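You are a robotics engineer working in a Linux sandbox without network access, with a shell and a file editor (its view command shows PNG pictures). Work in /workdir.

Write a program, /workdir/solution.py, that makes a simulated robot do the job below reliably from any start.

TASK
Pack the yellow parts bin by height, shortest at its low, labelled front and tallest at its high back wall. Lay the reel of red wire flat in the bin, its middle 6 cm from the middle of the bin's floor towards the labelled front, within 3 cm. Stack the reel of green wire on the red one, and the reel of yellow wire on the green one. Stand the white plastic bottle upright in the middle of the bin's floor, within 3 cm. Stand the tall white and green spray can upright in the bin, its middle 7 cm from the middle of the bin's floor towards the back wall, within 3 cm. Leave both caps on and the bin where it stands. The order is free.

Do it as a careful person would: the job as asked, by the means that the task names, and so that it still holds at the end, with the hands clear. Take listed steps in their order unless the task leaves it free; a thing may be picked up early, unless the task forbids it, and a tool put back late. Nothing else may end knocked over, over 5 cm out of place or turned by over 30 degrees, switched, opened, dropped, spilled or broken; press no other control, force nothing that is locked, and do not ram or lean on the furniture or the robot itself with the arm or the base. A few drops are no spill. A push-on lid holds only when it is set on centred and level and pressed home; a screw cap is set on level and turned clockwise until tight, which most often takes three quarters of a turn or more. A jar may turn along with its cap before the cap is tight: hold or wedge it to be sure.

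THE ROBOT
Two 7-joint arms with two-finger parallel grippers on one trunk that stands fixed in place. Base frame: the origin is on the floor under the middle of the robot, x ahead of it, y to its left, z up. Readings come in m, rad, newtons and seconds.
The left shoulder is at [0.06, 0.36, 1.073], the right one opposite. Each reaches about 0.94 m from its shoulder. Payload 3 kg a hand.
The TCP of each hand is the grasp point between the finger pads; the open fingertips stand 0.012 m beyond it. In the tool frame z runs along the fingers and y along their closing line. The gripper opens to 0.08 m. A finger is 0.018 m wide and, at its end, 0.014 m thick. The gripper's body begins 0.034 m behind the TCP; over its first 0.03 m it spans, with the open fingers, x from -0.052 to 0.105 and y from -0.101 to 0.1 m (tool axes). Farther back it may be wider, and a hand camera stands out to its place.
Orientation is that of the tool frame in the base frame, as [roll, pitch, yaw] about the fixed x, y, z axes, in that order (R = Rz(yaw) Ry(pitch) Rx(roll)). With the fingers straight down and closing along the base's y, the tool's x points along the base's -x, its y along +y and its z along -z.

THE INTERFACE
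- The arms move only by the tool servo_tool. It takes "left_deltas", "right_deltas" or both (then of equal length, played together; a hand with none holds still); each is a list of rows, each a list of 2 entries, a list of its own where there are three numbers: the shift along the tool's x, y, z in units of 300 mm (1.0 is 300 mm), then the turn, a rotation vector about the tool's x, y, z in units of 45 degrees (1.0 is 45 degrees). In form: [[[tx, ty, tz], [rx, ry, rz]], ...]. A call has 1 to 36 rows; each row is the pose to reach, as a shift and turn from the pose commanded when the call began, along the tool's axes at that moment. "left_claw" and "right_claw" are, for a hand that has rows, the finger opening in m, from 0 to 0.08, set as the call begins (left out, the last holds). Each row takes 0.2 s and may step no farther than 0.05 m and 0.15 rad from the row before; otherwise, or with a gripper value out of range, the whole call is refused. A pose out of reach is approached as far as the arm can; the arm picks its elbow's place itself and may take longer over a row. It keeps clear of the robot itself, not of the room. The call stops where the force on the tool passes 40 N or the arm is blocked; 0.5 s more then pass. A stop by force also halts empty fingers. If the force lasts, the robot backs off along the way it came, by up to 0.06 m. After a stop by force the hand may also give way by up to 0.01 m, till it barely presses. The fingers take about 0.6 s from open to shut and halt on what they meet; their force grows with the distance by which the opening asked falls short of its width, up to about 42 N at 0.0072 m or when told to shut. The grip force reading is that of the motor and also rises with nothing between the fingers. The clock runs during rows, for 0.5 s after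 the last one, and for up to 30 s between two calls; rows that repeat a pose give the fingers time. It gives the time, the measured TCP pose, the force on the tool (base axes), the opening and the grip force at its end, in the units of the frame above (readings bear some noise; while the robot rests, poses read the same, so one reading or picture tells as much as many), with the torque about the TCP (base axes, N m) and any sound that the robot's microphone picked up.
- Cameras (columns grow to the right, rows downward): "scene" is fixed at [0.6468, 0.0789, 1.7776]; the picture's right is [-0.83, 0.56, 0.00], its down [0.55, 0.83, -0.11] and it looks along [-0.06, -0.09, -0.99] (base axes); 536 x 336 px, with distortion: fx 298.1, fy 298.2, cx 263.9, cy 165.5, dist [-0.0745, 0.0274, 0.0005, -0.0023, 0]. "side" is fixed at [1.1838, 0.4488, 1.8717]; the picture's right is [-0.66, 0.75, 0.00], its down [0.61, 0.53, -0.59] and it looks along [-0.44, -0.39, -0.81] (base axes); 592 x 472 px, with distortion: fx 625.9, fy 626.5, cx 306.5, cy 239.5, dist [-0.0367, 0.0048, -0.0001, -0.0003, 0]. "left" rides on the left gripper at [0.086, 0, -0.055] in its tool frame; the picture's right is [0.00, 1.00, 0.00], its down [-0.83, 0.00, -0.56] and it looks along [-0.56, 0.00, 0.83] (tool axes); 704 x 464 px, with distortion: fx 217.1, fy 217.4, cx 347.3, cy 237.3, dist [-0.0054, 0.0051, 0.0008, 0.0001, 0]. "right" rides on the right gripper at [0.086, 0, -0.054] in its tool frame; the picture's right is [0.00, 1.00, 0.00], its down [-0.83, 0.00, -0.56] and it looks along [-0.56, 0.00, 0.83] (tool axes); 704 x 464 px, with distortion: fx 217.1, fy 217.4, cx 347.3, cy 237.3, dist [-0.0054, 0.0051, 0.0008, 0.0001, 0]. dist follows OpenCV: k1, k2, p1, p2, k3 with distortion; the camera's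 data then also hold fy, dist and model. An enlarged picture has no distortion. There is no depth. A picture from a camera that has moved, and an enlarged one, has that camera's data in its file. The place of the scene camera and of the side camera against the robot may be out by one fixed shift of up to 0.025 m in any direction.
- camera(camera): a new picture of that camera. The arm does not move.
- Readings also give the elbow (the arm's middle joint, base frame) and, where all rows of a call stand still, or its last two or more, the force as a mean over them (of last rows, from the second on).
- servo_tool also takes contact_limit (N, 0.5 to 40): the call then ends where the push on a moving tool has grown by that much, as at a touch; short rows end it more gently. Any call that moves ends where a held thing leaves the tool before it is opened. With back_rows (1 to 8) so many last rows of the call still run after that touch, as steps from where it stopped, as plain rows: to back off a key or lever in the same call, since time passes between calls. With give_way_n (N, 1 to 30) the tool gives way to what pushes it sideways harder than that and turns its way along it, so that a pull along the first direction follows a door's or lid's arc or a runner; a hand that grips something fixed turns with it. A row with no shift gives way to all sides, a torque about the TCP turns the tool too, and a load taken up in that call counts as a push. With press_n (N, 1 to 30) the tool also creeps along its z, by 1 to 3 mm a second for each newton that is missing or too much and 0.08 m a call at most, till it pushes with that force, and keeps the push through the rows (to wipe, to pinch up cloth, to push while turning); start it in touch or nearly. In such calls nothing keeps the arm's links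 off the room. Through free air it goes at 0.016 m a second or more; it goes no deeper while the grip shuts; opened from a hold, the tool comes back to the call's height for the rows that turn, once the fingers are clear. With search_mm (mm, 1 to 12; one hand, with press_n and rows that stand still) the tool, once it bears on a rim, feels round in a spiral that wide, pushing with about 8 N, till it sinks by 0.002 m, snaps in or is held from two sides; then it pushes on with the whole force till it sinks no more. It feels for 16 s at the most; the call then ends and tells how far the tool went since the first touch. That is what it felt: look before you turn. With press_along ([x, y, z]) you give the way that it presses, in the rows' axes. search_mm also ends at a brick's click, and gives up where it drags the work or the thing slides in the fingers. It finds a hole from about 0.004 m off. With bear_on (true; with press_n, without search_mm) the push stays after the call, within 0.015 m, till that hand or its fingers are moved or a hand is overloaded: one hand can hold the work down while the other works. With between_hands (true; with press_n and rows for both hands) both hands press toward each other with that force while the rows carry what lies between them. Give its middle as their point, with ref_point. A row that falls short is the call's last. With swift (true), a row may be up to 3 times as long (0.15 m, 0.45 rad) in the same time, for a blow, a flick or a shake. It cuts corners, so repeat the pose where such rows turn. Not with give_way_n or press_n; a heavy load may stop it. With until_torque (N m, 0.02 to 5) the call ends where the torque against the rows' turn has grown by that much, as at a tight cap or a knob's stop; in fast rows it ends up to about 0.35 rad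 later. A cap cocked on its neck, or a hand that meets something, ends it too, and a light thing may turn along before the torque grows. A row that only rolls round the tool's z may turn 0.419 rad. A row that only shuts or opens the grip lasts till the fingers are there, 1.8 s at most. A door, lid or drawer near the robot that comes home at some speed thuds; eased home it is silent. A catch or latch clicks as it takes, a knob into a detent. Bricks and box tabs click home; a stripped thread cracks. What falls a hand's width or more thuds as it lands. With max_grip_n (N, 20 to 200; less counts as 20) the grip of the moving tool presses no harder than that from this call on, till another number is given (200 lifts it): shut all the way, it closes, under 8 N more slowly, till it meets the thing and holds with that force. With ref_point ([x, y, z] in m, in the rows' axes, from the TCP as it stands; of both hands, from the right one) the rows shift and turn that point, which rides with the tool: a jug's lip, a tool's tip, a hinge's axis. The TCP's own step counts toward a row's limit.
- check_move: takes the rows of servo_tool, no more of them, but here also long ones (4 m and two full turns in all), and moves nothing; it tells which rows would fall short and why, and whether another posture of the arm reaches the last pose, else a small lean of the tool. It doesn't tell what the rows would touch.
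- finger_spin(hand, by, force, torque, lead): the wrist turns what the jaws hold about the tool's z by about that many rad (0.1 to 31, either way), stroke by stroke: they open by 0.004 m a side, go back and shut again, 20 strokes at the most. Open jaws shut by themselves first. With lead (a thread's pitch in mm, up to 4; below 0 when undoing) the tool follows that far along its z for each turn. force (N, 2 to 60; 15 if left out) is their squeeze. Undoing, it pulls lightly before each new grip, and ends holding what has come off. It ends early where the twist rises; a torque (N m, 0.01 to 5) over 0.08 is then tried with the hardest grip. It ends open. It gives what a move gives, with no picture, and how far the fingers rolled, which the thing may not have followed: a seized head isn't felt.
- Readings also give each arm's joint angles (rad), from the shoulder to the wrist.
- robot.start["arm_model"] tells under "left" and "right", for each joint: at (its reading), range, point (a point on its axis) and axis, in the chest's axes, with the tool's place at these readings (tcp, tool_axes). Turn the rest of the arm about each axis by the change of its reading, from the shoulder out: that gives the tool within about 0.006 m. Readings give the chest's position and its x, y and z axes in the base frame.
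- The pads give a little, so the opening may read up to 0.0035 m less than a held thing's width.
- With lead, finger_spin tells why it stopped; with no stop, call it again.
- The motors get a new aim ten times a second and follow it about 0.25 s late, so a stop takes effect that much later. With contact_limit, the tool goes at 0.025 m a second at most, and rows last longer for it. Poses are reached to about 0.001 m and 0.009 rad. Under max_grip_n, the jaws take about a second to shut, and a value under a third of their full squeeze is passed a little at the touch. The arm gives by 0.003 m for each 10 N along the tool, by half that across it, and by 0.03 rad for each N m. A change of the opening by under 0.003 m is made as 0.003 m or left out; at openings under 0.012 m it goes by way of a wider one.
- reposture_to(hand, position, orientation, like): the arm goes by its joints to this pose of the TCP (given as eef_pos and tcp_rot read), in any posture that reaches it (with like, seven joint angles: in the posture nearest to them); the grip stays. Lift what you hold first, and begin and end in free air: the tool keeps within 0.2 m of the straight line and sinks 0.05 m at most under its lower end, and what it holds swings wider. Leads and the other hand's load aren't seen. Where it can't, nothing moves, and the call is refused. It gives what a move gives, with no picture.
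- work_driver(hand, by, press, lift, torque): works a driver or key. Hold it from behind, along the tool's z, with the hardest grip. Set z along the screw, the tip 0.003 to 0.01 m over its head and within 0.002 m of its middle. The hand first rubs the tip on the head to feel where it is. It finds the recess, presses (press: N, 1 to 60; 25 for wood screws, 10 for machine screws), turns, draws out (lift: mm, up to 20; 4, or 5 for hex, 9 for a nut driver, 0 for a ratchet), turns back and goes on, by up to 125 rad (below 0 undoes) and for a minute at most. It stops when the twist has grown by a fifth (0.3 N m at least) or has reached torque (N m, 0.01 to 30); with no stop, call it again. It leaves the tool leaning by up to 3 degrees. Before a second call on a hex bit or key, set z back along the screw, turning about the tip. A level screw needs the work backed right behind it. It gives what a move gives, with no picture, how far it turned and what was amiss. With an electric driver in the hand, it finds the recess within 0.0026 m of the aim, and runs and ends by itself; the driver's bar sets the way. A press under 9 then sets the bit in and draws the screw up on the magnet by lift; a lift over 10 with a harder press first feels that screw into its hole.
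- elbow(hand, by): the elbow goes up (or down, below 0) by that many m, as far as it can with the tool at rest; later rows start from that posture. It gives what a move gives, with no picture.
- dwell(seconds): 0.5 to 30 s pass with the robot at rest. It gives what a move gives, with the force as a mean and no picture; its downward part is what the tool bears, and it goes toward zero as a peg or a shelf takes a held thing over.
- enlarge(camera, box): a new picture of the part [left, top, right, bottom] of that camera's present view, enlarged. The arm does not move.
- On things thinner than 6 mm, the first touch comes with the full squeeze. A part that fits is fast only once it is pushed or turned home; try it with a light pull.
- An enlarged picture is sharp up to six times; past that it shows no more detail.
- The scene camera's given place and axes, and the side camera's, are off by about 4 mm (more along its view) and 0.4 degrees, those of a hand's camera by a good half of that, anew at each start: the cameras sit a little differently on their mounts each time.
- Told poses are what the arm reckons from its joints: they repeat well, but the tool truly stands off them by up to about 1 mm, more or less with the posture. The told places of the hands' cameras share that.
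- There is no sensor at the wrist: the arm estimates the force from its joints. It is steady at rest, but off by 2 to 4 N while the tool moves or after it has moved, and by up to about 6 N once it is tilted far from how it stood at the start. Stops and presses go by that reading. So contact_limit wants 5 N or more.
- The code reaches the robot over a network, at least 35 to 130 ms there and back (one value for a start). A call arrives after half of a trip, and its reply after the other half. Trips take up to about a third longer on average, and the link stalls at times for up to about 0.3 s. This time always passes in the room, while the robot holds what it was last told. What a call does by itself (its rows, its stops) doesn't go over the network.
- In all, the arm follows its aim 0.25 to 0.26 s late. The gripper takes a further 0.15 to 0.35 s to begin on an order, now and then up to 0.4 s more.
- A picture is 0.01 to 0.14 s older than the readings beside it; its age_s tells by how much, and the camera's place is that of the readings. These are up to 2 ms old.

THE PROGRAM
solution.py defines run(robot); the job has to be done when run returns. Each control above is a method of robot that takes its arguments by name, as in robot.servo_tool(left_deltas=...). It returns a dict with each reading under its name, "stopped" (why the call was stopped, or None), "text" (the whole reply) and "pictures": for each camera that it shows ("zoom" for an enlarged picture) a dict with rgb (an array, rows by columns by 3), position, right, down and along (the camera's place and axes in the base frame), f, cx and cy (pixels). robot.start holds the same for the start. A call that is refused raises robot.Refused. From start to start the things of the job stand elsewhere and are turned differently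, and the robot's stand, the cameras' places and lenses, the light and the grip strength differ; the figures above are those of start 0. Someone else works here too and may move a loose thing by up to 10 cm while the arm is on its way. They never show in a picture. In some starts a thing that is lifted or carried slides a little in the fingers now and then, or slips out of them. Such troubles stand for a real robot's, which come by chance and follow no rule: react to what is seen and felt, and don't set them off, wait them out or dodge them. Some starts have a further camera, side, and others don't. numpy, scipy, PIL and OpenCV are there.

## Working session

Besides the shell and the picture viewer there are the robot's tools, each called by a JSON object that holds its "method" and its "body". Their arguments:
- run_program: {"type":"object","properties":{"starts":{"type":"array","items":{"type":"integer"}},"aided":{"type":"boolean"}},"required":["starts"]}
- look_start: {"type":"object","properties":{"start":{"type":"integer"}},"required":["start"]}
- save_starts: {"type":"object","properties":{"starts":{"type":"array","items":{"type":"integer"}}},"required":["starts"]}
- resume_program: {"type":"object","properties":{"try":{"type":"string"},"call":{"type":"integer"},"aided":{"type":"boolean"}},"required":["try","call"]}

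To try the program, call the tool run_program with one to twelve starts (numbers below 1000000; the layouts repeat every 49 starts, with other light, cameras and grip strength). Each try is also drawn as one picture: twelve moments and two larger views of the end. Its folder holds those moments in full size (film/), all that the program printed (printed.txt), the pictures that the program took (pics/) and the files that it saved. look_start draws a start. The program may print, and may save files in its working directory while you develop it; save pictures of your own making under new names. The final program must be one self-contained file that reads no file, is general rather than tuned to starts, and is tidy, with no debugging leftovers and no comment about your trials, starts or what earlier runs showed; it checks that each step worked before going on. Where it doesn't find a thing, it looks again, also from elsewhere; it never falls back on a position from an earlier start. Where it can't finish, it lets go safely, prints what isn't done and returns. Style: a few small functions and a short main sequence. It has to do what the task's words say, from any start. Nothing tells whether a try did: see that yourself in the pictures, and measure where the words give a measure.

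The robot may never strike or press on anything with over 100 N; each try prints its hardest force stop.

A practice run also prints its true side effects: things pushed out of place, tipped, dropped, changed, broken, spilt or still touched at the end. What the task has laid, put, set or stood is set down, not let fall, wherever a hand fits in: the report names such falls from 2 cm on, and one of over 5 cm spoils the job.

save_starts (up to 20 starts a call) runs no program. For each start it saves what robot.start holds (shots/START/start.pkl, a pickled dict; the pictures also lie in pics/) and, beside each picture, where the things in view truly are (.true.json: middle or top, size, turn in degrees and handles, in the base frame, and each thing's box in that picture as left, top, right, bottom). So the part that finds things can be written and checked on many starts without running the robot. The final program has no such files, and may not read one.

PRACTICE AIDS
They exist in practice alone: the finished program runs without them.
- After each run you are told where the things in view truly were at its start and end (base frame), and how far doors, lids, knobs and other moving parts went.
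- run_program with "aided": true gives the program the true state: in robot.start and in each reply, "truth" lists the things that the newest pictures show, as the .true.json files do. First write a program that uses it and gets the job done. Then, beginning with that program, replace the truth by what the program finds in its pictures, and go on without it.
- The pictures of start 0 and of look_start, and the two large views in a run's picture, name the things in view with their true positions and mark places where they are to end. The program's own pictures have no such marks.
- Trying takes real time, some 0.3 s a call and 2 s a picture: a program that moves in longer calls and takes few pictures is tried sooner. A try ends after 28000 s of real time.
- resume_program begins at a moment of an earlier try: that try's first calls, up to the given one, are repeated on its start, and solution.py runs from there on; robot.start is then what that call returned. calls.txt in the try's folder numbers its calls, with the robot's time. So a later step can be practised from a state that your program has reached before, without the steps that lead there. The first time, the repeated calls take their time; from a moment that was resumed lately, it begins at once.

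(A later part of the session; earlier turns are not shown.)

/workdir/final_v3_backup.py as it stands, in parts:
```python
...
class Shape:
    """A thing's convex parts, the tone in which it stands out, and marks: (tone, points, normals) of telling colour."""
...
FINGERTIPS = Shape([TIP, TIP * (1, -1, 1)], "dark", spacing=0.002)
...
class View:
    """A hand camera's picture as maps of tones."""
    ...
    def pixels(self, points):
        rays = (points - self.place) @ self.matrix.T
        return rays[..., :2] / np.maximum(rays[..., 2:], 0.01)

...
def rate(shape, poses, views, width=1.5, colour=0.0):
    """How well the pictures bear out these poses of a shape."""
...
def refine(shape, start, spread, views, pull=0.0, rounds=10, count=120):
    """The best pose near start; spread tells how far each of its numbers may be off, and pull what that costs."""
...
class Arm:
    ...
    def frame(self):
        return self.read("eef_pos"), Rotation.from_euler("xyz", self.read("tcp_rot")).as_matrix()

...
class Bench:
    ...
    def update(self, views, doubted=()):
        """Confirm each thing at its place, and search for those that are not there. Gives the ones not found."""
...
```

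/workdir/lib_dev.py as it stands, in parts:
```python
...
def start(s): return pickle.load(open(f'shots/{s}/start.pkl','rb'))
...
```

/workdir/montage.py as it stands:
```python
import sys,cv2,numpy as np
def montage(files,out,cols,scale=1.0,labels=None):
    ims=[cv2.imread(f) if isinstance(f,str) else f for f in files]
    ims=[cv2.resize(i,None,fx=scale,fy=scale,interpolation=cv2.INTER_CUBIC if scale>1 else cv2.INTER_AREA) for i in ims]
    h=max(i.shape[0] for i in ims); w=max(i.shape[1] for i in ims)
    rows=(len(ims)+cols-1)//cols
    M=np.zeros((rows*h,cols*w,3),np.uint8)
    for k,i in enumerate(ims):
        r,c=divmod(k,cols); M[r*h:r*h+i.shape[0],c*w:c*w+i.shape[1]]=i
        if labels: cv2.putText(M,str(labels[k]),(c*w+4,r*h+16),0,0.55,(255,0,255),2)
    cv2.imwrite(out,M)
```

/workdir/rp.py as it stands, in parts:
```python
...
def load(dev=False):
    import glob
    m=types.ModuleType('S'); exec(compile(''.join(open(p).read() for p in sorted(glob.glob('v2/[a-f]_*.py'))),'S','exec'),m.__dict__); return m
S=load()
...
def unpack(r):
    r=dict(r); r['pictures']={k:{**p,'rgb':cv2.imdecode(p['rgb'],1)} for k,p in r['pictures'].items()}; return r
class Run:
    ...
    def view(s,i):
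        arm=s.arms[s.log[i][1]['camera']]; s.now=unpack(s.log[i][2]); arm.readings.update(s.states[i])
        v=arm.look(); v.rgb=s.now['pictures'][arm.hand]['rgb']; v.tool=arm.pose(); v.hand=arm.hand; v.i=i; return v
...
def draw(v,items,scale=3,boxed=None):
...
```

```bash
cd /workdir; head -70 runs/036_start203/trace.txt | cut -c1-220; cat dev/r6.py; cat rp.py; cat t26.py
```

```text
    1 t1 r rows1 [0.624, -0.307, 1.02] gap 0.0799  
    2 t2 r rows4 [0.63, -0.4, 1.15] gap 0.0799  
    3 t4 l rows5 [0.63, 0.4, 1.15] gap 0.0799  
    6 t6 r rows6 [0.63, -0.14, 1.151] gap 0.0799  
    7 t8 l rows6 [0.63, 0.141, 1.15] gap 0.0799  
SURVEY 27s missing [] doubted ((),): red -3,-2 | gre -3,-2 | yel -9,4 | bot -0,-1 a-1 | can 1,0 | bin -0,1 a-0
PLAN 2s -> ('red reel', 'right', 0.013, [0.661, -0.255, 0.785, 1.92, 0.175], [0.659, 0.088, 0.807, 1.564, 0.17])
    10 t40 l rows9 [0.42, 0.45, 1.118] gap 0.0799  
    11 t43 r rows15 [0.662, -0.255, 1.02] gap 0.0691  
  LOOK True red -1,-1
    13 t51 r rows19 [0.662, -0.254, 0.835] gap 0.0691  
  LOOK True red -0,1
    15 t54 r rows5 [0.664, -0.252, 0.785] gap 0.0691  
    16 t56 r rows4 [0.664, -0.252, 0.785] gap 0.0529  
    17 t61 r rows22 [0.661, -0.009, 0.93] gap 0.0529  
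    18 t62 r rows6 [0.659, 0.087, 0.912] gap 0.0529  
    19 t67 r rows21 [0.658, 0.088, 0.828] gap 0.0529  
    20 t69 r rows7 [0.658, 0.088, 0.803] gap 0.0529  
    21 t71 r rows4 [0.658, 0.088, 0.802] gap 0.0618  
    22 t72 r rows5 [0.66, 0.087, 1.019] gap 0.0618  
  LOOK True red -1,-1
DONE red reel True red -1,-1 true [0.659, 0.088, 0.776, 0.0, -34.0]
PLAN 2s -> ('green reel', 'right', 0.007, [0.651, -0.121, 0.779, 2.269, 0.175], [0.663, 0.087, 0.807, 1.564, 0.17])
    24 t77 r rows6 [0.651, -0.121, 1.02] gap 0.0689  
  LOOK True gre -0,-1
    26 t85 r rows20 [0.654, -0.121, 0.828] gap 0.0689  
  LOOK True gre -0,1
    28 t88 r rows5 [0.653, -0.119, 0.779] gap 0.0689  
    29 t89 r rows4 [0.653, -0.118, 0.779] gap 0.0532  
    30 t93 r rows16 [0.664, 0.088, 0.91] gap 0.0529  
    31 t98 r rows20 [0.662, 0.087, 0.831] gap 0.0529  
    32 t100 r rows8 [0.663, 0.087, 0.808] gap 0.0529 stopped in row 8 (right hand): the force on the tool changed by as much as was asked; the commanded  
    33 t102 r rows4 [0.663, 0.087, 0.808] gap 0.0618  
    34 t103 r rows5 [0.662, 0.088, 1.02] gap 0.0618  
  LOOK True gre -2,0
DONE green reel True gre -2,0 true [0.663, 0.086, 0.8, 0.0, 250.0]
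PLAN 1s -> ('yellow reel', 'left', 0.007, [0.661, 0.248, 0.779, 4.712, 0.0], [0.661, 0.091, 0.831, 4.705, 0.0])
    36 t108 r rows14 [0.418, -0.45, 1.12] gap 0.0618  
    37 t111 l rows12 [0.66, 0.248, 1.02] gap 0.0691  
  LOOK True yel 1,8
DONE yellow reel False yel 1,8 true [0.67, 0.244, 0.772, 0.0, 116.0]
    39 t113 r rows5 [0.63, -0.4, 1.149] gap 0.0799  
    40 t116 l rows12 [0.631, 0.4, 1.15] gap 0.0799  
    43 t118 r rows6 [0.63, -0.141, 1.15] gap 0.0799  
    44 t120 l rows6 [0.631, 0.14, 1.148] gap 0.0799  
    47 t122 r rows9 [0.42, -0.451, 1.119] gap 0.0799  
    48 t123 l rows2 [0.679, 0.101, 1.15] gap 0.0799  
SURVEY 1s missing [] doubted ((),): red -1,-1 | gre -2,0 | yel -8,5 | bot -0,-1 a-1 | can 1,0 | bin -1,2 a-0
PLAN 1s -> ('yellow reel', 'left', 0.007, [0.662, 0.249, 0.779, 4.712, 0.175], [0.661, 0.086, 0.831, 1.392, 0.17])
    50 t129 l rows12 [0.663, 0.249, 1.02] gap 0.0691  
  LOOK True yel 2,8
DONE yellow reel False yel 2,8 true [0.67, 0.244, 0.772, 0.0, 116.0]
    52 t131 r rows5 [0.629, -0.401, 1.15] gap 0.0799  
    53 t134 l rows12 [0.63, 0.4, 1.15] gap 0.0799  
    56 t137 r rows6 [0.63, -0.14, 1.15] gap 0.0799  
    57 t139 l rows6 [0.631, 0.14, 1.149] gap 0.0799  
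    60 t142 r rows9 [0.422, -0.449, 1.121] gap 0.0799  
    61 t143 l rows2 [0.678, 0.102, 1.15] gap 0.0799  
SURVEY 1s missing [] doubted ((),): red -1,-1 | gre -2,0 | yel -8,4 | bot -0,-1 a-1 | can 1,0 | bin -1,2 a-0
PLAN 1s -> ('yellow reel', 'left', 0.007, [0.662, 0.248, 0.779, 4.887, 0.0], [0.661, 0.091, 0.831, 4.709, 0.0])
    63 t148 l rows11 [0.662, 0.249, 1.02] gap 0.0691  
  LOOK True yel 0,9
DONE yellow reel False yel 0,9 true [0.67, 0.244, 0.772, 0.0, 116.0]
    65 t150 r rows5 [0.63, -0.399, 1.151] gap 0.0799  
    66 t153 l rows11 [0.63, 0.4, 1.15] gap 0.0799  
    69 t156 r rows6 [0.63, -0.142, 1.15] gap 0.0799  
    70 t157 l rows6 [0.63, 0.14, 1.15] gap 0.0799  
    73 t160 r rows9 [0.419, -0.451, 1.12] gap 0.0799  
    74 t162 r rows0 [0.42, -0.45, 1.121] gap 0.0799  
    75 t163 l rows2 [0.679, 0.102, 1.15] gap 0.0799  
def _run(p):
    from PIL import Image
    job = _resumed(p, '025_start39', 17)
    r, l = job.arms
    def shot(arm, point, name, half=45):
        pic = p.camera(camera=arm.hand)['pictures'][arm.hand]
        c = View(pic).pixels(np.array(point))
        box = [int(c[0] - half), int(c[1] - half), int(c[0] + half), int(c[1] + half)]
        Image.fromarray(p.robot.enlarge(camera=arm.hand, box=box)['pictures']['zoom']['rgb']).save(name)
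    r.rise(1.0)
    r.move([0.6, -0.2, 1.0, np.pi / 2, 0])
    l.move([0.55, 0.25, 1.02, -np.pi / 2, 0])
    for k, (pr, pl) in enumerate(((0, -1.0), (-0.9, -1.0))):
        r.move([0.55, -0.06, 1.0, np.pi / 2, pr], step=0.02)
        l.move([0.55, 0.07, 1.04, -np.pi / 2, pl], step=0.02, contact_limit=9)
        place, axes = r.frame()
        print(_r(r.pose()), _r(l.pose()), r.read('finger_gap'))
        shot(l, place + axes[:, 2] * 0.013, f'look{k}.png')
"""Offline access to the logs of the dev trailer."""
import sys,types,time,pickle,cv2,numpy as np
from montage import montage
def load(dev=False):
    import glob
    m=types.ModuleType('S'); exec(compile(''.join(open(p).read() for p in sorted(glob.glob('v2/[a-f]_*.py'))),'S','exec'),m.__dict__); return m
S=load()
TRUE = {"red reel": "red wire reel", "green reel": "green wire reel", "yellow reel": "yellow wire reel","bottle": "alcohol bottle", "can": "activator can", "bin": "parts bin"}
def unpack(r):
    r=dict(r); r['pictures']={k:{**p,'rgb':cv2.imdecode(p['rgb'],1)} for k,p in r['pictures'].items()}; return r
class Run:
    def __init__(s,name):
        s.name=name; s.log=pickle.load(open(f'runs/{name}/log.pkl','rb')); s.start=unpack(s.log[0][2]); s.job=S.Job(s)
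        s.arms={a.hand:a for a in s.job.arms}; s.worlds=[]; W={}; s.states=[]; st={}
        for _,_,r in s.log:
            for x in r.get('truth') or ():
                for n,t in TRUE.items():
                    if x['name']==t and 'centre' in x:
                        c=x['centre']; W[n]=np.array([c[0],c[1],c[2]+{'bottle':.0015,'can':.015}.get(n,0),np.radians(x['tilt'])*(x['tilt']>3),0,np.radians(x['yaw']+90)])
            s.worlds.append(dict(W)); st={**st,**r}; s.states.append(st)
        s.looks=[i for i,e in enumerate(s.log) if e[0]=='camera']
    def camera(s,camera): return s.now
    def view(s,i):
        arm=s.arms[s.log[i][1]['camera']]; s.now=unpack(s.log[i][2]); arm.readings.update(s.states[i])
        v=arm.look(); v.rgb=s.now['pictures'][arm.hand]['rgb']; v.tool=arm.pose(); v.hand=arm.hand; v.i=i; return v
    def bench(s,i):
        b=S.Bench(dict(s.worlds[i]),[]); return b
def draw(v,items,scale=3,boxed=None):
    im=cv2.resize(v.rgb[:,:,::-1],None,fx=scale,fy=scale,interpolation=cv2.INTER_CUBIC)
    im[cv2.resize(np.isnan(v.tones['dark']).astype(np.uint8),None,fx=scale,fy=scale)>0]//=2
    allp=[]
    for n,p,c in items:
        for part in S.SHAPES[n].parts:
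            px=(v.pixels(S.placed(part,p))+.5)*scale-.5; allp.append(px)
            if c: cv2.polylines(im,[cv2.convexHull((px*16).clip(-1e6,1e6).astype(np.int32))],True,c,1,cv2.LINE_AA,4)
    if boxed:
        a=np.vstack(allp); c=((a.min(0)+a.max(0))/2).clip(0,im.shape[1::-1]); r=int(min(np.ptp(a,axis=0).max()*.7+20,700))
        im=cv2.resize(cv2.getRectSubPix(im,(2*r,2*r),tuple(map(float,c))),(boxed,boxed),interpolation=cv2.INTER_AREA)
    return im
from t18 import *
run=sys.argv[1]
R,j,b0=state(run); w0=R.worlds[R.looks[3]]; b0.views=[R.view(i) for i in R.looks[:4]]
vs=(0,0.007,0.014,0.021,0.028)
print(run,'grip mm of the green reel; columns v',vs)
for u in map(float,sys.argv[2:]):
    row=[]
    for v in vs:
        b=b0.changed({n:w0[n] for n in S.ORDER}); b.poses['red reel']=S.upright(*b.in_bin(u,v),S.FLOOR+.012)
        m=j.planner.packing(b,'green reel'); ok=b.in_place('red reel')
        row.append(('%2.0f'%(m.grip*1000) if m else '--')+('*' if ok else ' '))
    print(u,row,flush=True)
```

```bash
cd /workdir; tail -n +70 runs/036_start203/trace.txt | cut -c1-200; cat v2/b_*.py; cat t18.py
```

```text
    75 t163 l rows2 [0.679, 0.102, 1.15] gap 0.0799  
SURVEY 1s missing [] doubted ((),): red -1,-1 | gre -2,0 | yel 0,9 | bot -0,-1 a-1 | can 1,0 | bin -1,2 a-0
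PLAN 1s -> ('yellow reel', 'left', 0.007, [0.67, 0.253, 0.779, 4.538, 0.0], [0.661, 0.091, 0.831, 4.712, 0.0])
    77 t169 l rows13 [0.67, 0.252, 1.02] gap 0.0691  
  LOOK True yel 3,9
    79 t177 l rows20 [0.674, 0.254, 0.829] gap 0.0691  
  LOOK True yel 3,4
    81 t180 l rows6 [0.672, 0.249, 0.78] gap 0.0691  
    82 t182 l rows4 [0.672, 0.249, 0.78] gap 0.0521  
    83 t186 l rows17 [0.662, 0.091, 0.858] gap 0.0521  
    84 t188 l rows9 [0.661, 0.09, 0.832] gap 0.0521 stopped in row 9 (left hand): the force on the tool changed by as much as was asked; the commanded p 
    85 t190 l rows4 [0.661, 0.09, 0.832] gap 0.0621  
    86 t191 l rows5 [0.66, 0.09, 1.019] gap 0.0621  
  LOOK True yel 2,9
DONE yellow reel True yel 2,9 true [0.661, 0.085, 0.824, 0.0, 127.0]
PLAN 1s -> ('bottle', 'right', 0.0495, [0.757, -0.126, 0.868, 0.524, -0.175], [0.719, 0.102, 0.872, -0.0, -0.17])
    88 t195 l rows12 [0.42, 0.45, 1.121] gap 0.0621  
    89 t198 r rows11 [0.756, -0.125, 1.02] gap 0.0459  
  LOOK True bot 1,1 a-1
    91 t203 r rows11 [0.759, -0.124, 0.918] gap 0.0459  
  LOOK True bot 2,1 a1
    93 t205 r rows5 [0.759, -0.124, 0.868] gap 0.0459  
    94 t207 r rows4 [0.759, -0.124, 0.868] gap 0.0300  
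    95 t211 r rows19 [0.719, 0.102, 0.986] gap 0.0300  
    96 t216 r rows20 [0.719, 0.103, 0.906] gap 0.0300  
    97 t219 r rows10 [0.719, 0.102, 0.873] gap 0.0300 stopped in row 10 (right hand): the force on the tool changed by as much as was asked; the commanded 
    98 t220 r rows4 [0.719, 0.102, 0.873] gap 0.0392  
    99 t222 r rows4 [0.718, 0.102, 1.019] gap 0.0392  
  LOOK True bot 2,0 a-1
DONE bottle True bot 2,0 a-1 true [0.716, 0.102, 0.823, 0.0, 1.0]
PLAN 1s -> ('can', 'right', 0.0755, [0.753, -0.294, 0.927, 3.316, 0.576], [0.781, 0.102, 0.931, 3.84, 0.58])
    101 t227 r rows22 [0.747, -0.235, 1.019] gap 0.0680  
    102 t229 r rows4 [0.752, -0.294, 1.019] gap 0.0680  
  LOOK True can -0,-0
    104 t231 r rows5 [0.752, -0.294, 0.978] gap 0.0680  
  LOOK True can -0,0
    106 t234 r rows6 [0.752, -0.294, 0.927] gap 0.0680  
    107 t236 r rows4 [0.752, -0.294, 0.927] gap 0.0502  
    108 t241 r rows22 [0.776, 0.022, 1.09] gap 0.0502  
    109 t242 r rows5 [0.78, 0.103, 1.09] gap 0.0502  
    110 t247 r rows22 [0.78, 0.103, 1.002] gap 0.0502  
    111 t252 r rows20 [0.781, 0.102, 0.931] gap 0.0502 stopped in row 20 (right hand): the force on the tool changed by as much as was asked; the commanded 
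    112 t254 r rows4 [0.781, 0.102, 0.931] gap 0.0613  
    113 t255 r rows2 [0.781, 0.102, 1.02] gap 0.0613  
  LOOK True can 0,-1
DONE can True can 0,-1 true [0.782, 0.101, 0.856, 0.0, 127.0]
PLAN 0s -> None
    115 t260 r rows22 [0.667, -0.278, 1.117] gap 0.0799  
    116 t262 r rows8 [0.631, -0.401, 1.15] gap 0.0799  
    117 t264 l rows5 [0.63, 0.4, 1.151] gap 0.0799  
    120 t266 r rows6 [0.631, -0.14, 1.148] gap 0.0799  
    121 t267 l rows6 [0.629, 0.14, 1.15] gap 0.0799  
    124 t270 r rows9 [0.421, -0.452, 1.12] gap 0.0799  
    125 t271 l rows2 [0.678, 0.102, 1.151] gap 0.0799  
SURVEY 1s missing [] doubted ((),): red -1,-1 | gre -2,0 | yel 2,9 | bot 2,0 a-1 | can 0,-1 | bin -1,2 a-0
    127 t275 l rows10 [0.423, 0.451, 1.118] gap 0.0799  


# ---------------------------------------------------------------- vision

class View:
    """A hand camera's picture as maps of tones."""

    def __init__(self, picture):
        self.place = np.array(picture["position"])
        fx, fy = picture["f"], picture.get("fy", picture["f"])
        self.lens = np.array([[fx, 0, picture["cx"]], [0, fy, picture["cy"]], [0, 0, 1]])
        self.matrix = self.lens @ np.array([picture[axis] for axis in ("right", "down", "along")])
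        rgb = cv2.undistort(picture["rgb"], self.lens, np.array(picture.get("dist", np.zeros(5)), float))
        rgb = cv2.GaussianBlur(rgb.astype(np.float32), (0, 0), 0.7) + 15
        # The grey palm along the picture's lower edge gives the white balance.
        palm = np.median(rgb[-30:-5, 250:450], (0, 1))
        gains = palm.mean() / palm / np.percentile(rgb[::4, ::4, 0], 75)
        red, green, blue = (rgb * gains.astype(np.float32)).transpose(2, 0, 1)
        self.tones = {"dark": -1.5 * (red + green), "white": 7 * blue / red + 0.7 * blue,
                      "bright": np.minimum(8 * blue / red - 6.4, 3 * blue - 1.8),
                      "yellow": 2.3 - 3 * blue / np.minimum(red, green),
                      "red": 3.2 - 4 * green / red, "green": 4.8 - 5 * red / green}

    def without(self, bodies):
        """This view, blank where these convex bodies show."""
        blank, view = np.zeros(self.tones["dark"].shape, np.uint8), copy.copy(self)
        for corners in bodies:
            cv2.fillConvexPoly(blank, cv2.convexHull(self.pixels(corners).astype(np.int32)), 1)
        blank = np.where(cv2.dilate(blank, np.ones((9, 9))), np.nan, 0).astype(np.float32)
        view.tones = {name: tone + blank for name, tone in self.tones.items()}
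        return view

    def pixels(self, points):
        rays = (points - self.place) @ self.matrix.T
        return rays[..., :2] / np.maximum(rays[..., 2:], 0.01)

    def sample(self, tone, points):
        return map_coordinates(self.tones[tone], self.pixels(points).T[::-1], order=1, cval=np.nan)


def outline(shape, poses, view, width):
    """For each pose: the share of a shape's outline that shows contrast, and the share that is in view."""
    axes, n = thing_axes(poses), len(poses)
    eyes = np.einsum("nij,ni->nj", axes, view.place - poses[:, :3])
    points, steps, one, other = shape.edges
    facing = [eyes @ normals.T > (points * normals).sum(1) for normals in (one, other)]
    i, k = np.nonzero(facing[0] != facing[1])
    across = np.cross(steps[k], unit(points[k] - eyes[i])) * np.where(facing[0][i, k], 1, -1)[:, None]
    across *= np.sign((across * (one + other)[k]).sum(1, keepdims=True))
    weight = np.linalg.norm(across, axis=1)
    weight /= np.bincount(i, weight, n)[i]
    spots = np.einsum("nij,nj->ni", axes[i], points[k]) + poses[i, :3]
    reach = np.linalg.norm(spots - view.place, axis=1, keepdims=True) * width / view.lens[0, 0]
    out = np.einsum("nij,nj->ni", axes[i], unit(across)) * reach
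    contrast = view.sample(shape.tone, spots - out) - view.sample(shape.tone, spots + out)
    seen = np.isfinite(contrast)
    return np.bincount(i, weight * np.tanh(np.nan_to_num(contrast).clip(-0.2)), n), np.bincount(i, weight * seen, n)


def colouring(mark, poses, view):
    """For each pose, how much of a mark shows its tone where it faces the camera."""
    tone, points, normals = mark
    axes = thing_axes(poses)
    eyes = np.einsum("nij,ni->nj", axes, view.place - poses[:, :3])
    i, k = np.nonzero((unit(eyes[:, None] - points) * normals).sum(2) > 0.35)
    shade = view.sample(tone, np.einsum("nij,nj->ni", axes[i], points[k]) + poses[i, :3])
    return np.bincount(i, np.nan_to_num(shade).clip(0, 1), len(poses)) / (np.bincount(i, None, len(poses)) + 0.5)


def rate(shape, poses, views, width=1.5, colour=0.0):
    """How well the pictures bear out these poses of a shape."""
    contrast, seen = np.sum([outline(shape, poses, view, width) for view in views], 0)
    rating = contrast / (0.8 * seen + 0.2 * len(views))
    for mark in shape.marks if colour else ():
        shares = np.sort([colouring(mark, poses, view) for view in views], 0)
        rating += colour * shares[-2:].mean(0) / len(shape.marks)
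    return rating


def refine(shape, start, spread, views, pull=0.0, rounds=10, count=120):
    """The best pose near start; spread tells how far each of its numbers may be off, and pull what that costs."""
    random = np.random.default_rng(0)
    pose, poses = start, start + spread * random.standard_normal((count, 6))
    for width in np.geomspace(4, 1.5, rounds):
        cost = pull * (((poses - start) / (spread + 1e-6)) ** 2).sum(1) - rate(shape, poses, views, width)
        best = poses[np.argsort(cost)[:count // 8]]
        offsets, pose = best - 0.7 * best.mean(0) - 0.3 * pose, best.mean(0)
        poses = pose + 1.2 * random.standard_normal((count, len(best))) @ offsets / np.sqrt(len(best))
    return pose


def freedom(name, size, tipped):
    """The spread of a search: shifts of this size, and such turns as show on the thing."""
    spin = {"bin": 8, "bottle": 40}.get(name, 0)
    return size * np.array([1, 1, tipped, 20 * tipped, 20 * tipped, spin])


def resting(name, tips, step):
    """Poses all over the bench in which a thing, tipped by one of these angles, may have come to rest."""
    spins = {"bin": np.arange(0, 6.2, np.pi / 12), "bottle": np.arange(0, 3, np.pi / (2 if tips[0] else 4))}
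    ways = np.arange(0, 6.2, np.pi / 8) if tips[0] else [0]
    turns = [(0, 0, 0, -tip * np.sin(way), tip * np.cos(way), way + spin)
             for tip in tips for way in ways for spin in spins.get(name, [0])]
    lifts = [BENCH - placed(SHAPES[name].corners, np.array(pose))[:, 2].min() for pose in turns]
    grid = np.mgrid[0.48:1:step, -0.7:0.65:step].reshape(2, -1).T
    return np.array([(x, y, z, *pose[3:]) for pose, z in zip(turns, lifts) for x, y in grid])


def candidates(name, poses, views):
    """These poses from the most promising on, going by the two views that show each best, without near repeats."""
    wide, parts = 10 if name == "bin" else 5, np.array_split(poses, len(poses) // 500 + 1)
    promise = [np.concatenate([rate(SHAPES[name], part, [view], wide, 0.3) for part in parts]) for view in views]
    promise = np.sort(promise, 0)[-2:].sum(0)
    while promise.max() > 0:
        best = poses[promise.argmax()]
        promise[(np.abs(poses - best) < (0.03, 0.03, 0.01, 0.5, 0.5, 1)).all(1)] = 0
        yield best
from rp import *
def state(name):
    R=Run(name); j=R.job; j.bench=S.Bench(dict(R.worlds[-1]),[R.view(i) for i in R.looks[-5:]]); return R,j,j.bench
def top(b,name,spots,S_=700):
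    im=np.full((int(.55*S_),int(1.3*S_),3),255,np.uint8); f=lambda p:(int((.65-p[1])*S_),int((1.0-p[0])*S_))
    X,Y=np.mgrid[1.0:.45:-1/S_,.65:-.65:-1/S_]; v=b.views[0]
    for v in (b.views[0],b.views[1]):
        px=v.pixels(np.stack([X,Y,X*0+.76],-1)).astype(np.float32); w=cv2.remap(v.rgb[:,:,::-1].copy(),px[...,0],px[...,1],1)[:im.shape[0],:im.shape[1]]
        m=(Y*np.sign(v.tool[1])>-.02)[:w.shape[0],:w.shape[1]]; im[:w.shape[0],:w.shape[1]][m]=w[m]
    for n,p in b.poses.items():
        for part in S.SHAPES[n].parts: cv2.polylines(im,[cv2.convexHull(np.array([f(q) for q in S.placed(part,p)]))],True,(255,0,0),1)
    for k,s in enumerate(spots): cv2.putText(im,str(k),(f(s)[0]-5,f(s)[1]+4),0,.4,(0,0,255),1)
    return im
if __name__=='__main__':
  ims=[]
  for run,name in (('011_start86','red reel'),('011_start65','yellow reel')):
    R,j,b=state(run); spots=b.spare_spots(name); ims.append(top(b,name,spots))
    for gone in ([],['bottle'],['can'],['bottle','can']):
        bb=b.changed(dict.fromkeys(gone)); picks,st=S.grasps(b.poses[name],.013)
        print(run,gone,[(a.hand,{float(p):int(k) for p in np.unique(st) if (k:=np.isfinite(t[st==p]).sum())}) for a in j.arms for t in [S.comfort(a,picks,.069,bb.blocks(name),.004)[0]]])
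    print([k for k,s in enumerate(spots[:20]) if j.planner.packing(b.changed({name:s}),name)])
  montage(ims,'pics/m.png',1)
```

```bash
cd /workdir; cat > t28.py <<'E'
from rp import *
R=Run('036_start203')
ims=[]
for i in R.looks:
    v=R.view(i); w=R.worlds[i]['yellow reel']
    if abs(w[1]-0.244)>0.01: break
    px=v.pixels(w[:3])
    if not (0<px[0]<704 and 0<px[1]<464): continue
    im=draw(v,[('yellow reel',w,(0,255,0))],4,300); cv2.putText(im,f'{i} {v.hand}',(5,20),0,.6,(255,255,255),1); ims.append(im)
print(len(ims))
ims=ims[:8]+ims[-7:]
while len(ims)%5: ims.append(np.zeros_like(ims[0]))
cv2.imwrite('/tmp/y.png',np.vstack([np.hstack(ims[k:k+5]) for k in range(0,len(ims),5)]))
E
python t28.py
```

```text
29
```

View /tmp/y.png

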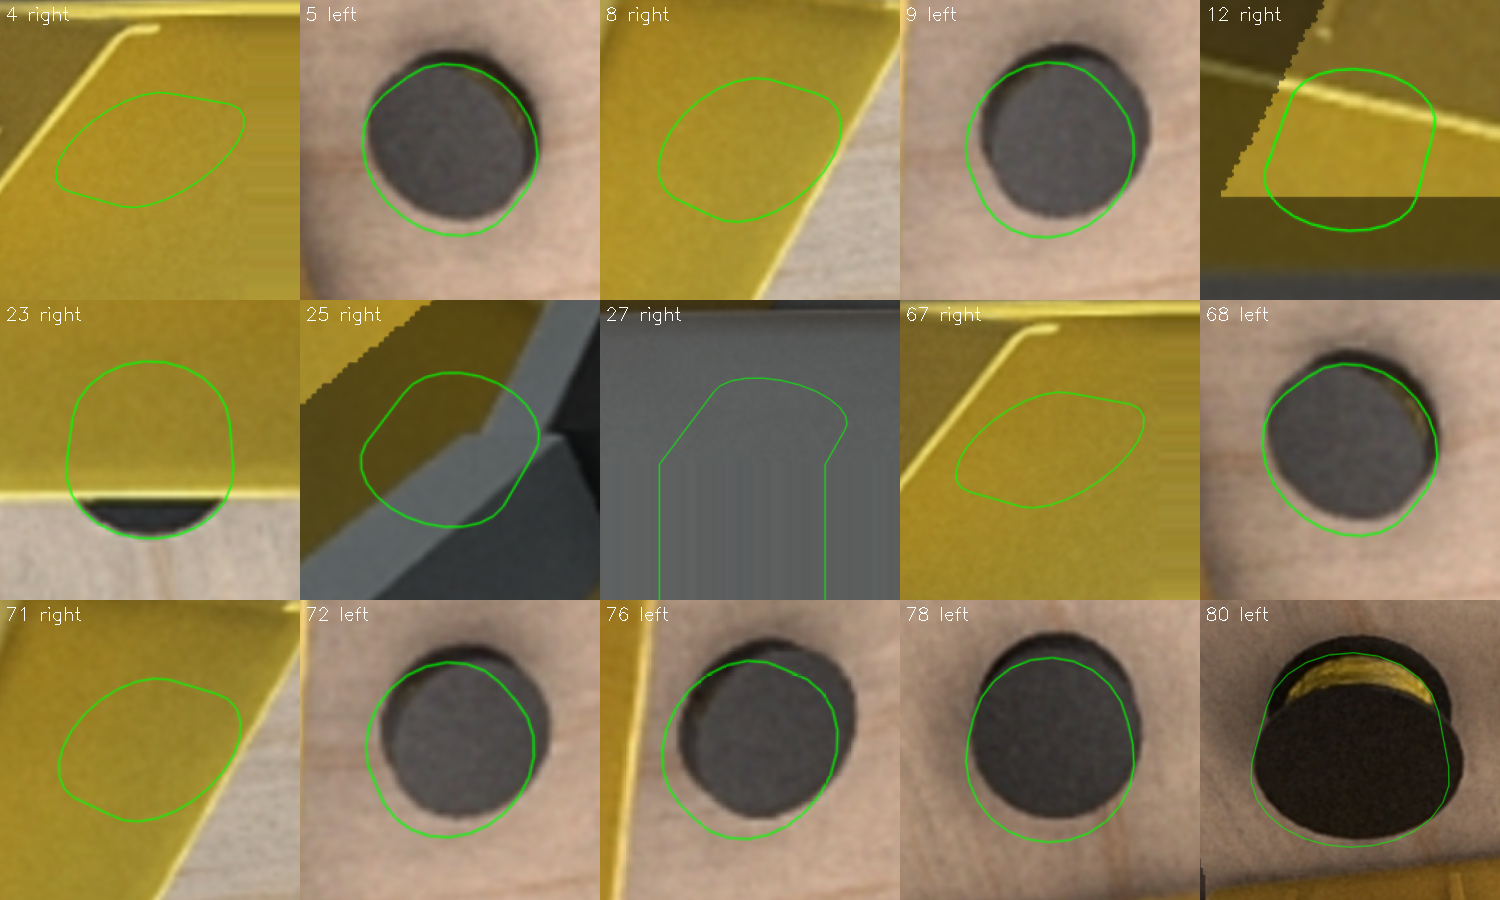

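```bash
cd /workdir; cat > t29.py <<'E'
from rp import *
R=Run('036_start203')
ims=[]
for h,a in R.arms.items():
    print(h,a.camera_shift*1000)
    pic=R.start['pictures'][h]
    a.readings.update(R.start)
    place,axes=a.frame()
    own = {axis: pic[axis] @ axes for axis in ("right", "down", "along")}
    v=S.View({**pic, **own, "position": (pic["position"] - place) @ axes})
    print(S.rate(S.FINGERTIPS,np.array([np.zeros(6),[*-a.camera_shift,0,0,0]]),[v]))
    im=cv2.resize(pic['rgb'][:,:,::-1],None,fx=3,fy=3,interpolation=cv2.INTER_CUBIC)
    for sh,c in ((0*a.camera_shift,(0,0,255)),(-a.camera_shift,(0,255,0))):
        for part in S.FINGERTIPS.parts:
            px=(v.pixels(part+sh)+.5)*3-.5
            cv2.polylines(im,[cv2.convexHull((px*16).astype(np.int32))],True,c,1,cv2.LINE_AA,4)
    ims.append(im[550:1050,550:1550])
cv2.imwrite('/tmp/y.png',np.vstack(ims))
E
python t29.py; ls shots | wc -l; ls *.py | tr '\n' ' '
```

```text
right [-1.86352738 -1.59762076 -2.04162156]
[0.09239209 0.62976922]
left [4.13711936 2.98734756 0.13157752]
[0.14967083 0.36518132]
39
base.py ed.py final_v2_backup.py final_v3_backup.py g1.py g2.py handgeo.py kin.py lib_dev.py meas.py montage.py opt1.py p1.py r1.py rp.py solution.py t10.py t11.py t12.py t13.py t14.py t15.py t16.py t17.py t18.py t19.py t2.py t20.py t21.py t22.py t23.py t24.py t25.py t26.py t27.py t28.py t29.py t3.py t4.py t5.py t6.py t7.py t8.py t9.py t_plan.py vdev.py 
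```

View /tmp/y.png

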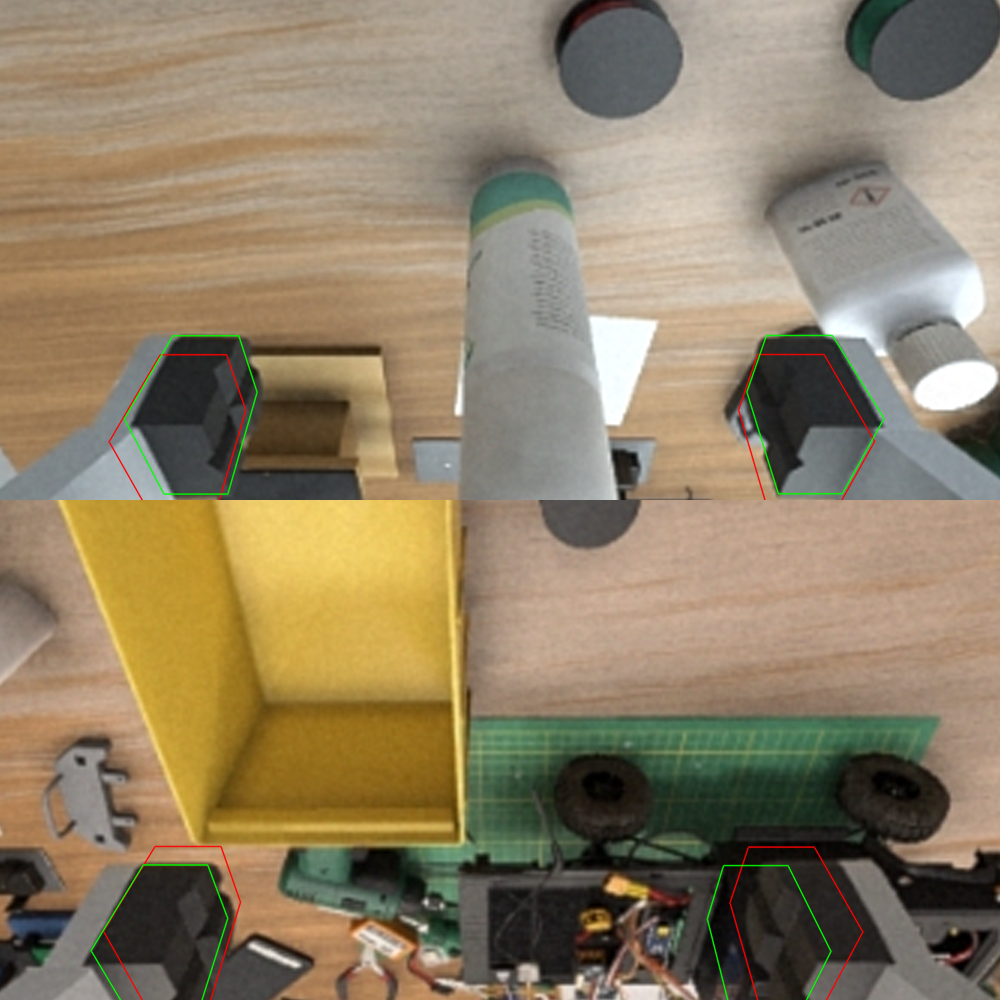

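```bash
cd /workdir; nproc; ls runs/*/log.pkl | wc -l; cat > t30.py <<'E'
from rp import *
import glob, multiprocessing as mp
def own(pic,st,h):
    place=np.array(st[f'{h}_eef_pos']); axes=S.Rotation.from_euler('xyz',st[f'{h}_tcp_rot']).as_matrix()
    o={a:pic[a]@axes for a in ('right','down','along')}
    return S.View({**pic,**o,'position':(pic['position']-place)@axes})
def fit(vs): return -S.refine(S.FINGERTIPS,np.zeros(6),np.repeat([.003,0],3),vs,rounds=14,count=200)[:3]
def ref(items,x0):
    from scipy.optimize import minimize
    shapes=[S.Shape([S.TIP+(0,g/2-.04,0),(S.TIP+(0,g/2-.04,0))*(1,-1,1)],'dark',spacing=.002) for v,g in items]
    rnd=np.random.default_rng(0); pose=np.zeros(6); poses=np.repeat([.003,0],3)*rnd.standard_normal((200,6))
    for w in np.geomspace(4,1.5,14):
        c=-sum(S.rate(sh,poses,[v],w) for sh,(v,g) in zip(shapes,items)); best=poses[np.argsort(c)[:25]]
        off,pose=best-.7*best.mean(0)-.3*pose,best.mean(0); poses=pose+1.2*rnd.standard_normal((200,25))@off/5
    return -pose[:3]
def one(name):
    log=pickle.load(open(f'runs/{name}/log.pkl','rb'))
    if any(e[0]=='resume' for e in log): return []
    st={}; items={'left':[],'right':[]}
    for k,kw,r in log:
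        st={**st,**r}
        if k=='start':
            for h in items: items[h].append((own(unpack(r)['pictures'][h],st,h),st[f'{h}_finger_gap']))
        if k=='camera' and len(items[kw['camera']])<12:
            h=kw['camera']; items[h].append((own(unpack(r)['pictures'][h],st,h),st[f'{h}_finger_gap']))
    out=[]
    for h,it in items.items():
        if len(it)<5: continue
        vs=[v for v,g in it]; out.append((name,h,len(it),ref(it,0),fit(vs[:1]),fit(vs[:2]),fit(vs[:3])))
    return out
if __name__=='__main__':
    names={}
    for p in sorted(glob.glob('runs/*/log.pkl')):
        n=p.split('/')[1]
        if n>='010': names[n.split('_')[1]]=n
    with mp.Pool(4) as P: res=sum(P.map(one,list(names.values())),[])
    pickle.dump(res,open('dev/cal2.pkl','wb'))
    E=np.array([[np.linalg.norm(x-r[3])*1000 for x in r[4:]] for r in res])
    print(len(res),np.percentile(E,[50,90,97,100],axis=0).round(1))
    for r,e in zip(res,E):
        if e.max()>1.3: print(r[:3],(r[3]*1000).round(1),e.round(1))
E
time OMP_NUM_THREADS=1 python t30.py
```

```text
2
114
148 [[0.8 0.7 0.5]
 [1.4 1.2 1.1]
 [1.7 1.4 1.3]
 [8.7 2.3 2. ]]
('010_start51', 'left', 12) [-2.2 -4.   3.6] [1.3 1.  1.1]
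('010_start54', 'left', 10) [-2.6  3.3  4.7] [1.4 1.2 1.1]
('014_start86', 'left', 12) [-1.   0.5  1. ] [2.5 2.3 2. ]
('011_start59', 'right', 12) [-0.6  1.5 -2.3] [1.5 0.8 0.7]
('011_start61', 'left', 12) [ 2.8 -0.2 -3.4] [1.9 1.5 1.3]
('011_start62', 'left', 12) [-1.9  0.4  2. ] [0.8 0.8 1.4]
('011_start64', 'left', 12) [0.3 1.2 0.7] [1.9 1.1 1.2]
('015_start66', 'left', 12) [0.3 2.6 1.4] [1.7 1.2 1.4]
('015_start66', 'right', 12) [-1.3  0.5 -6. ] [1.4 0.5 0.5]
('014_start67', 'left', 8) [-1.9  0.3  1.9] [1.2 1.3 1.3]
('015_start70', 'left', 12) [-3.4  0.8  2.5] [1.5 1.4 1.2]
('015_start78', 'left', 12) [-1.2  2.5  1.8] [1.5 1.2 0.6]
('015_start79', 'left', 12) [ 1.6  0.2 -0.4] [1.4 0.9 0.6]
('016_start99', 'left', 11) [ 0.   1.  -2.5] [1.6 0.9 1. ]
('021_start108', 'left', 9) [-1.9 -0.7  0.9] [1.1 1.4 1.4]
('021_start110', 'left', 12) [ 1.2  0.9 -1.7] [1.4 1.4 0.8]
('021_start112', 'left', 12) [1.2 0.7 1.7] [1.7 1.  0.8]
('021_start118', 'left', 12) [-0.2  0.9 -2.2] [1.4 1.2 0.8]
('023_start127', 'left', 9) [-0.3 -0.8 -1.5] [1.5 0.6 0.3]
('030_start134', 'left', 12) [ 0.4 -1.1 -1.5] [1.7 1.  0.9]
('036_start203', 'left', 12) [-2.5 -0.7  4.4] [8.7 0.9 0.3]
real	3m15.983s
user	5m56.678s
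sys	0m6.393s
```

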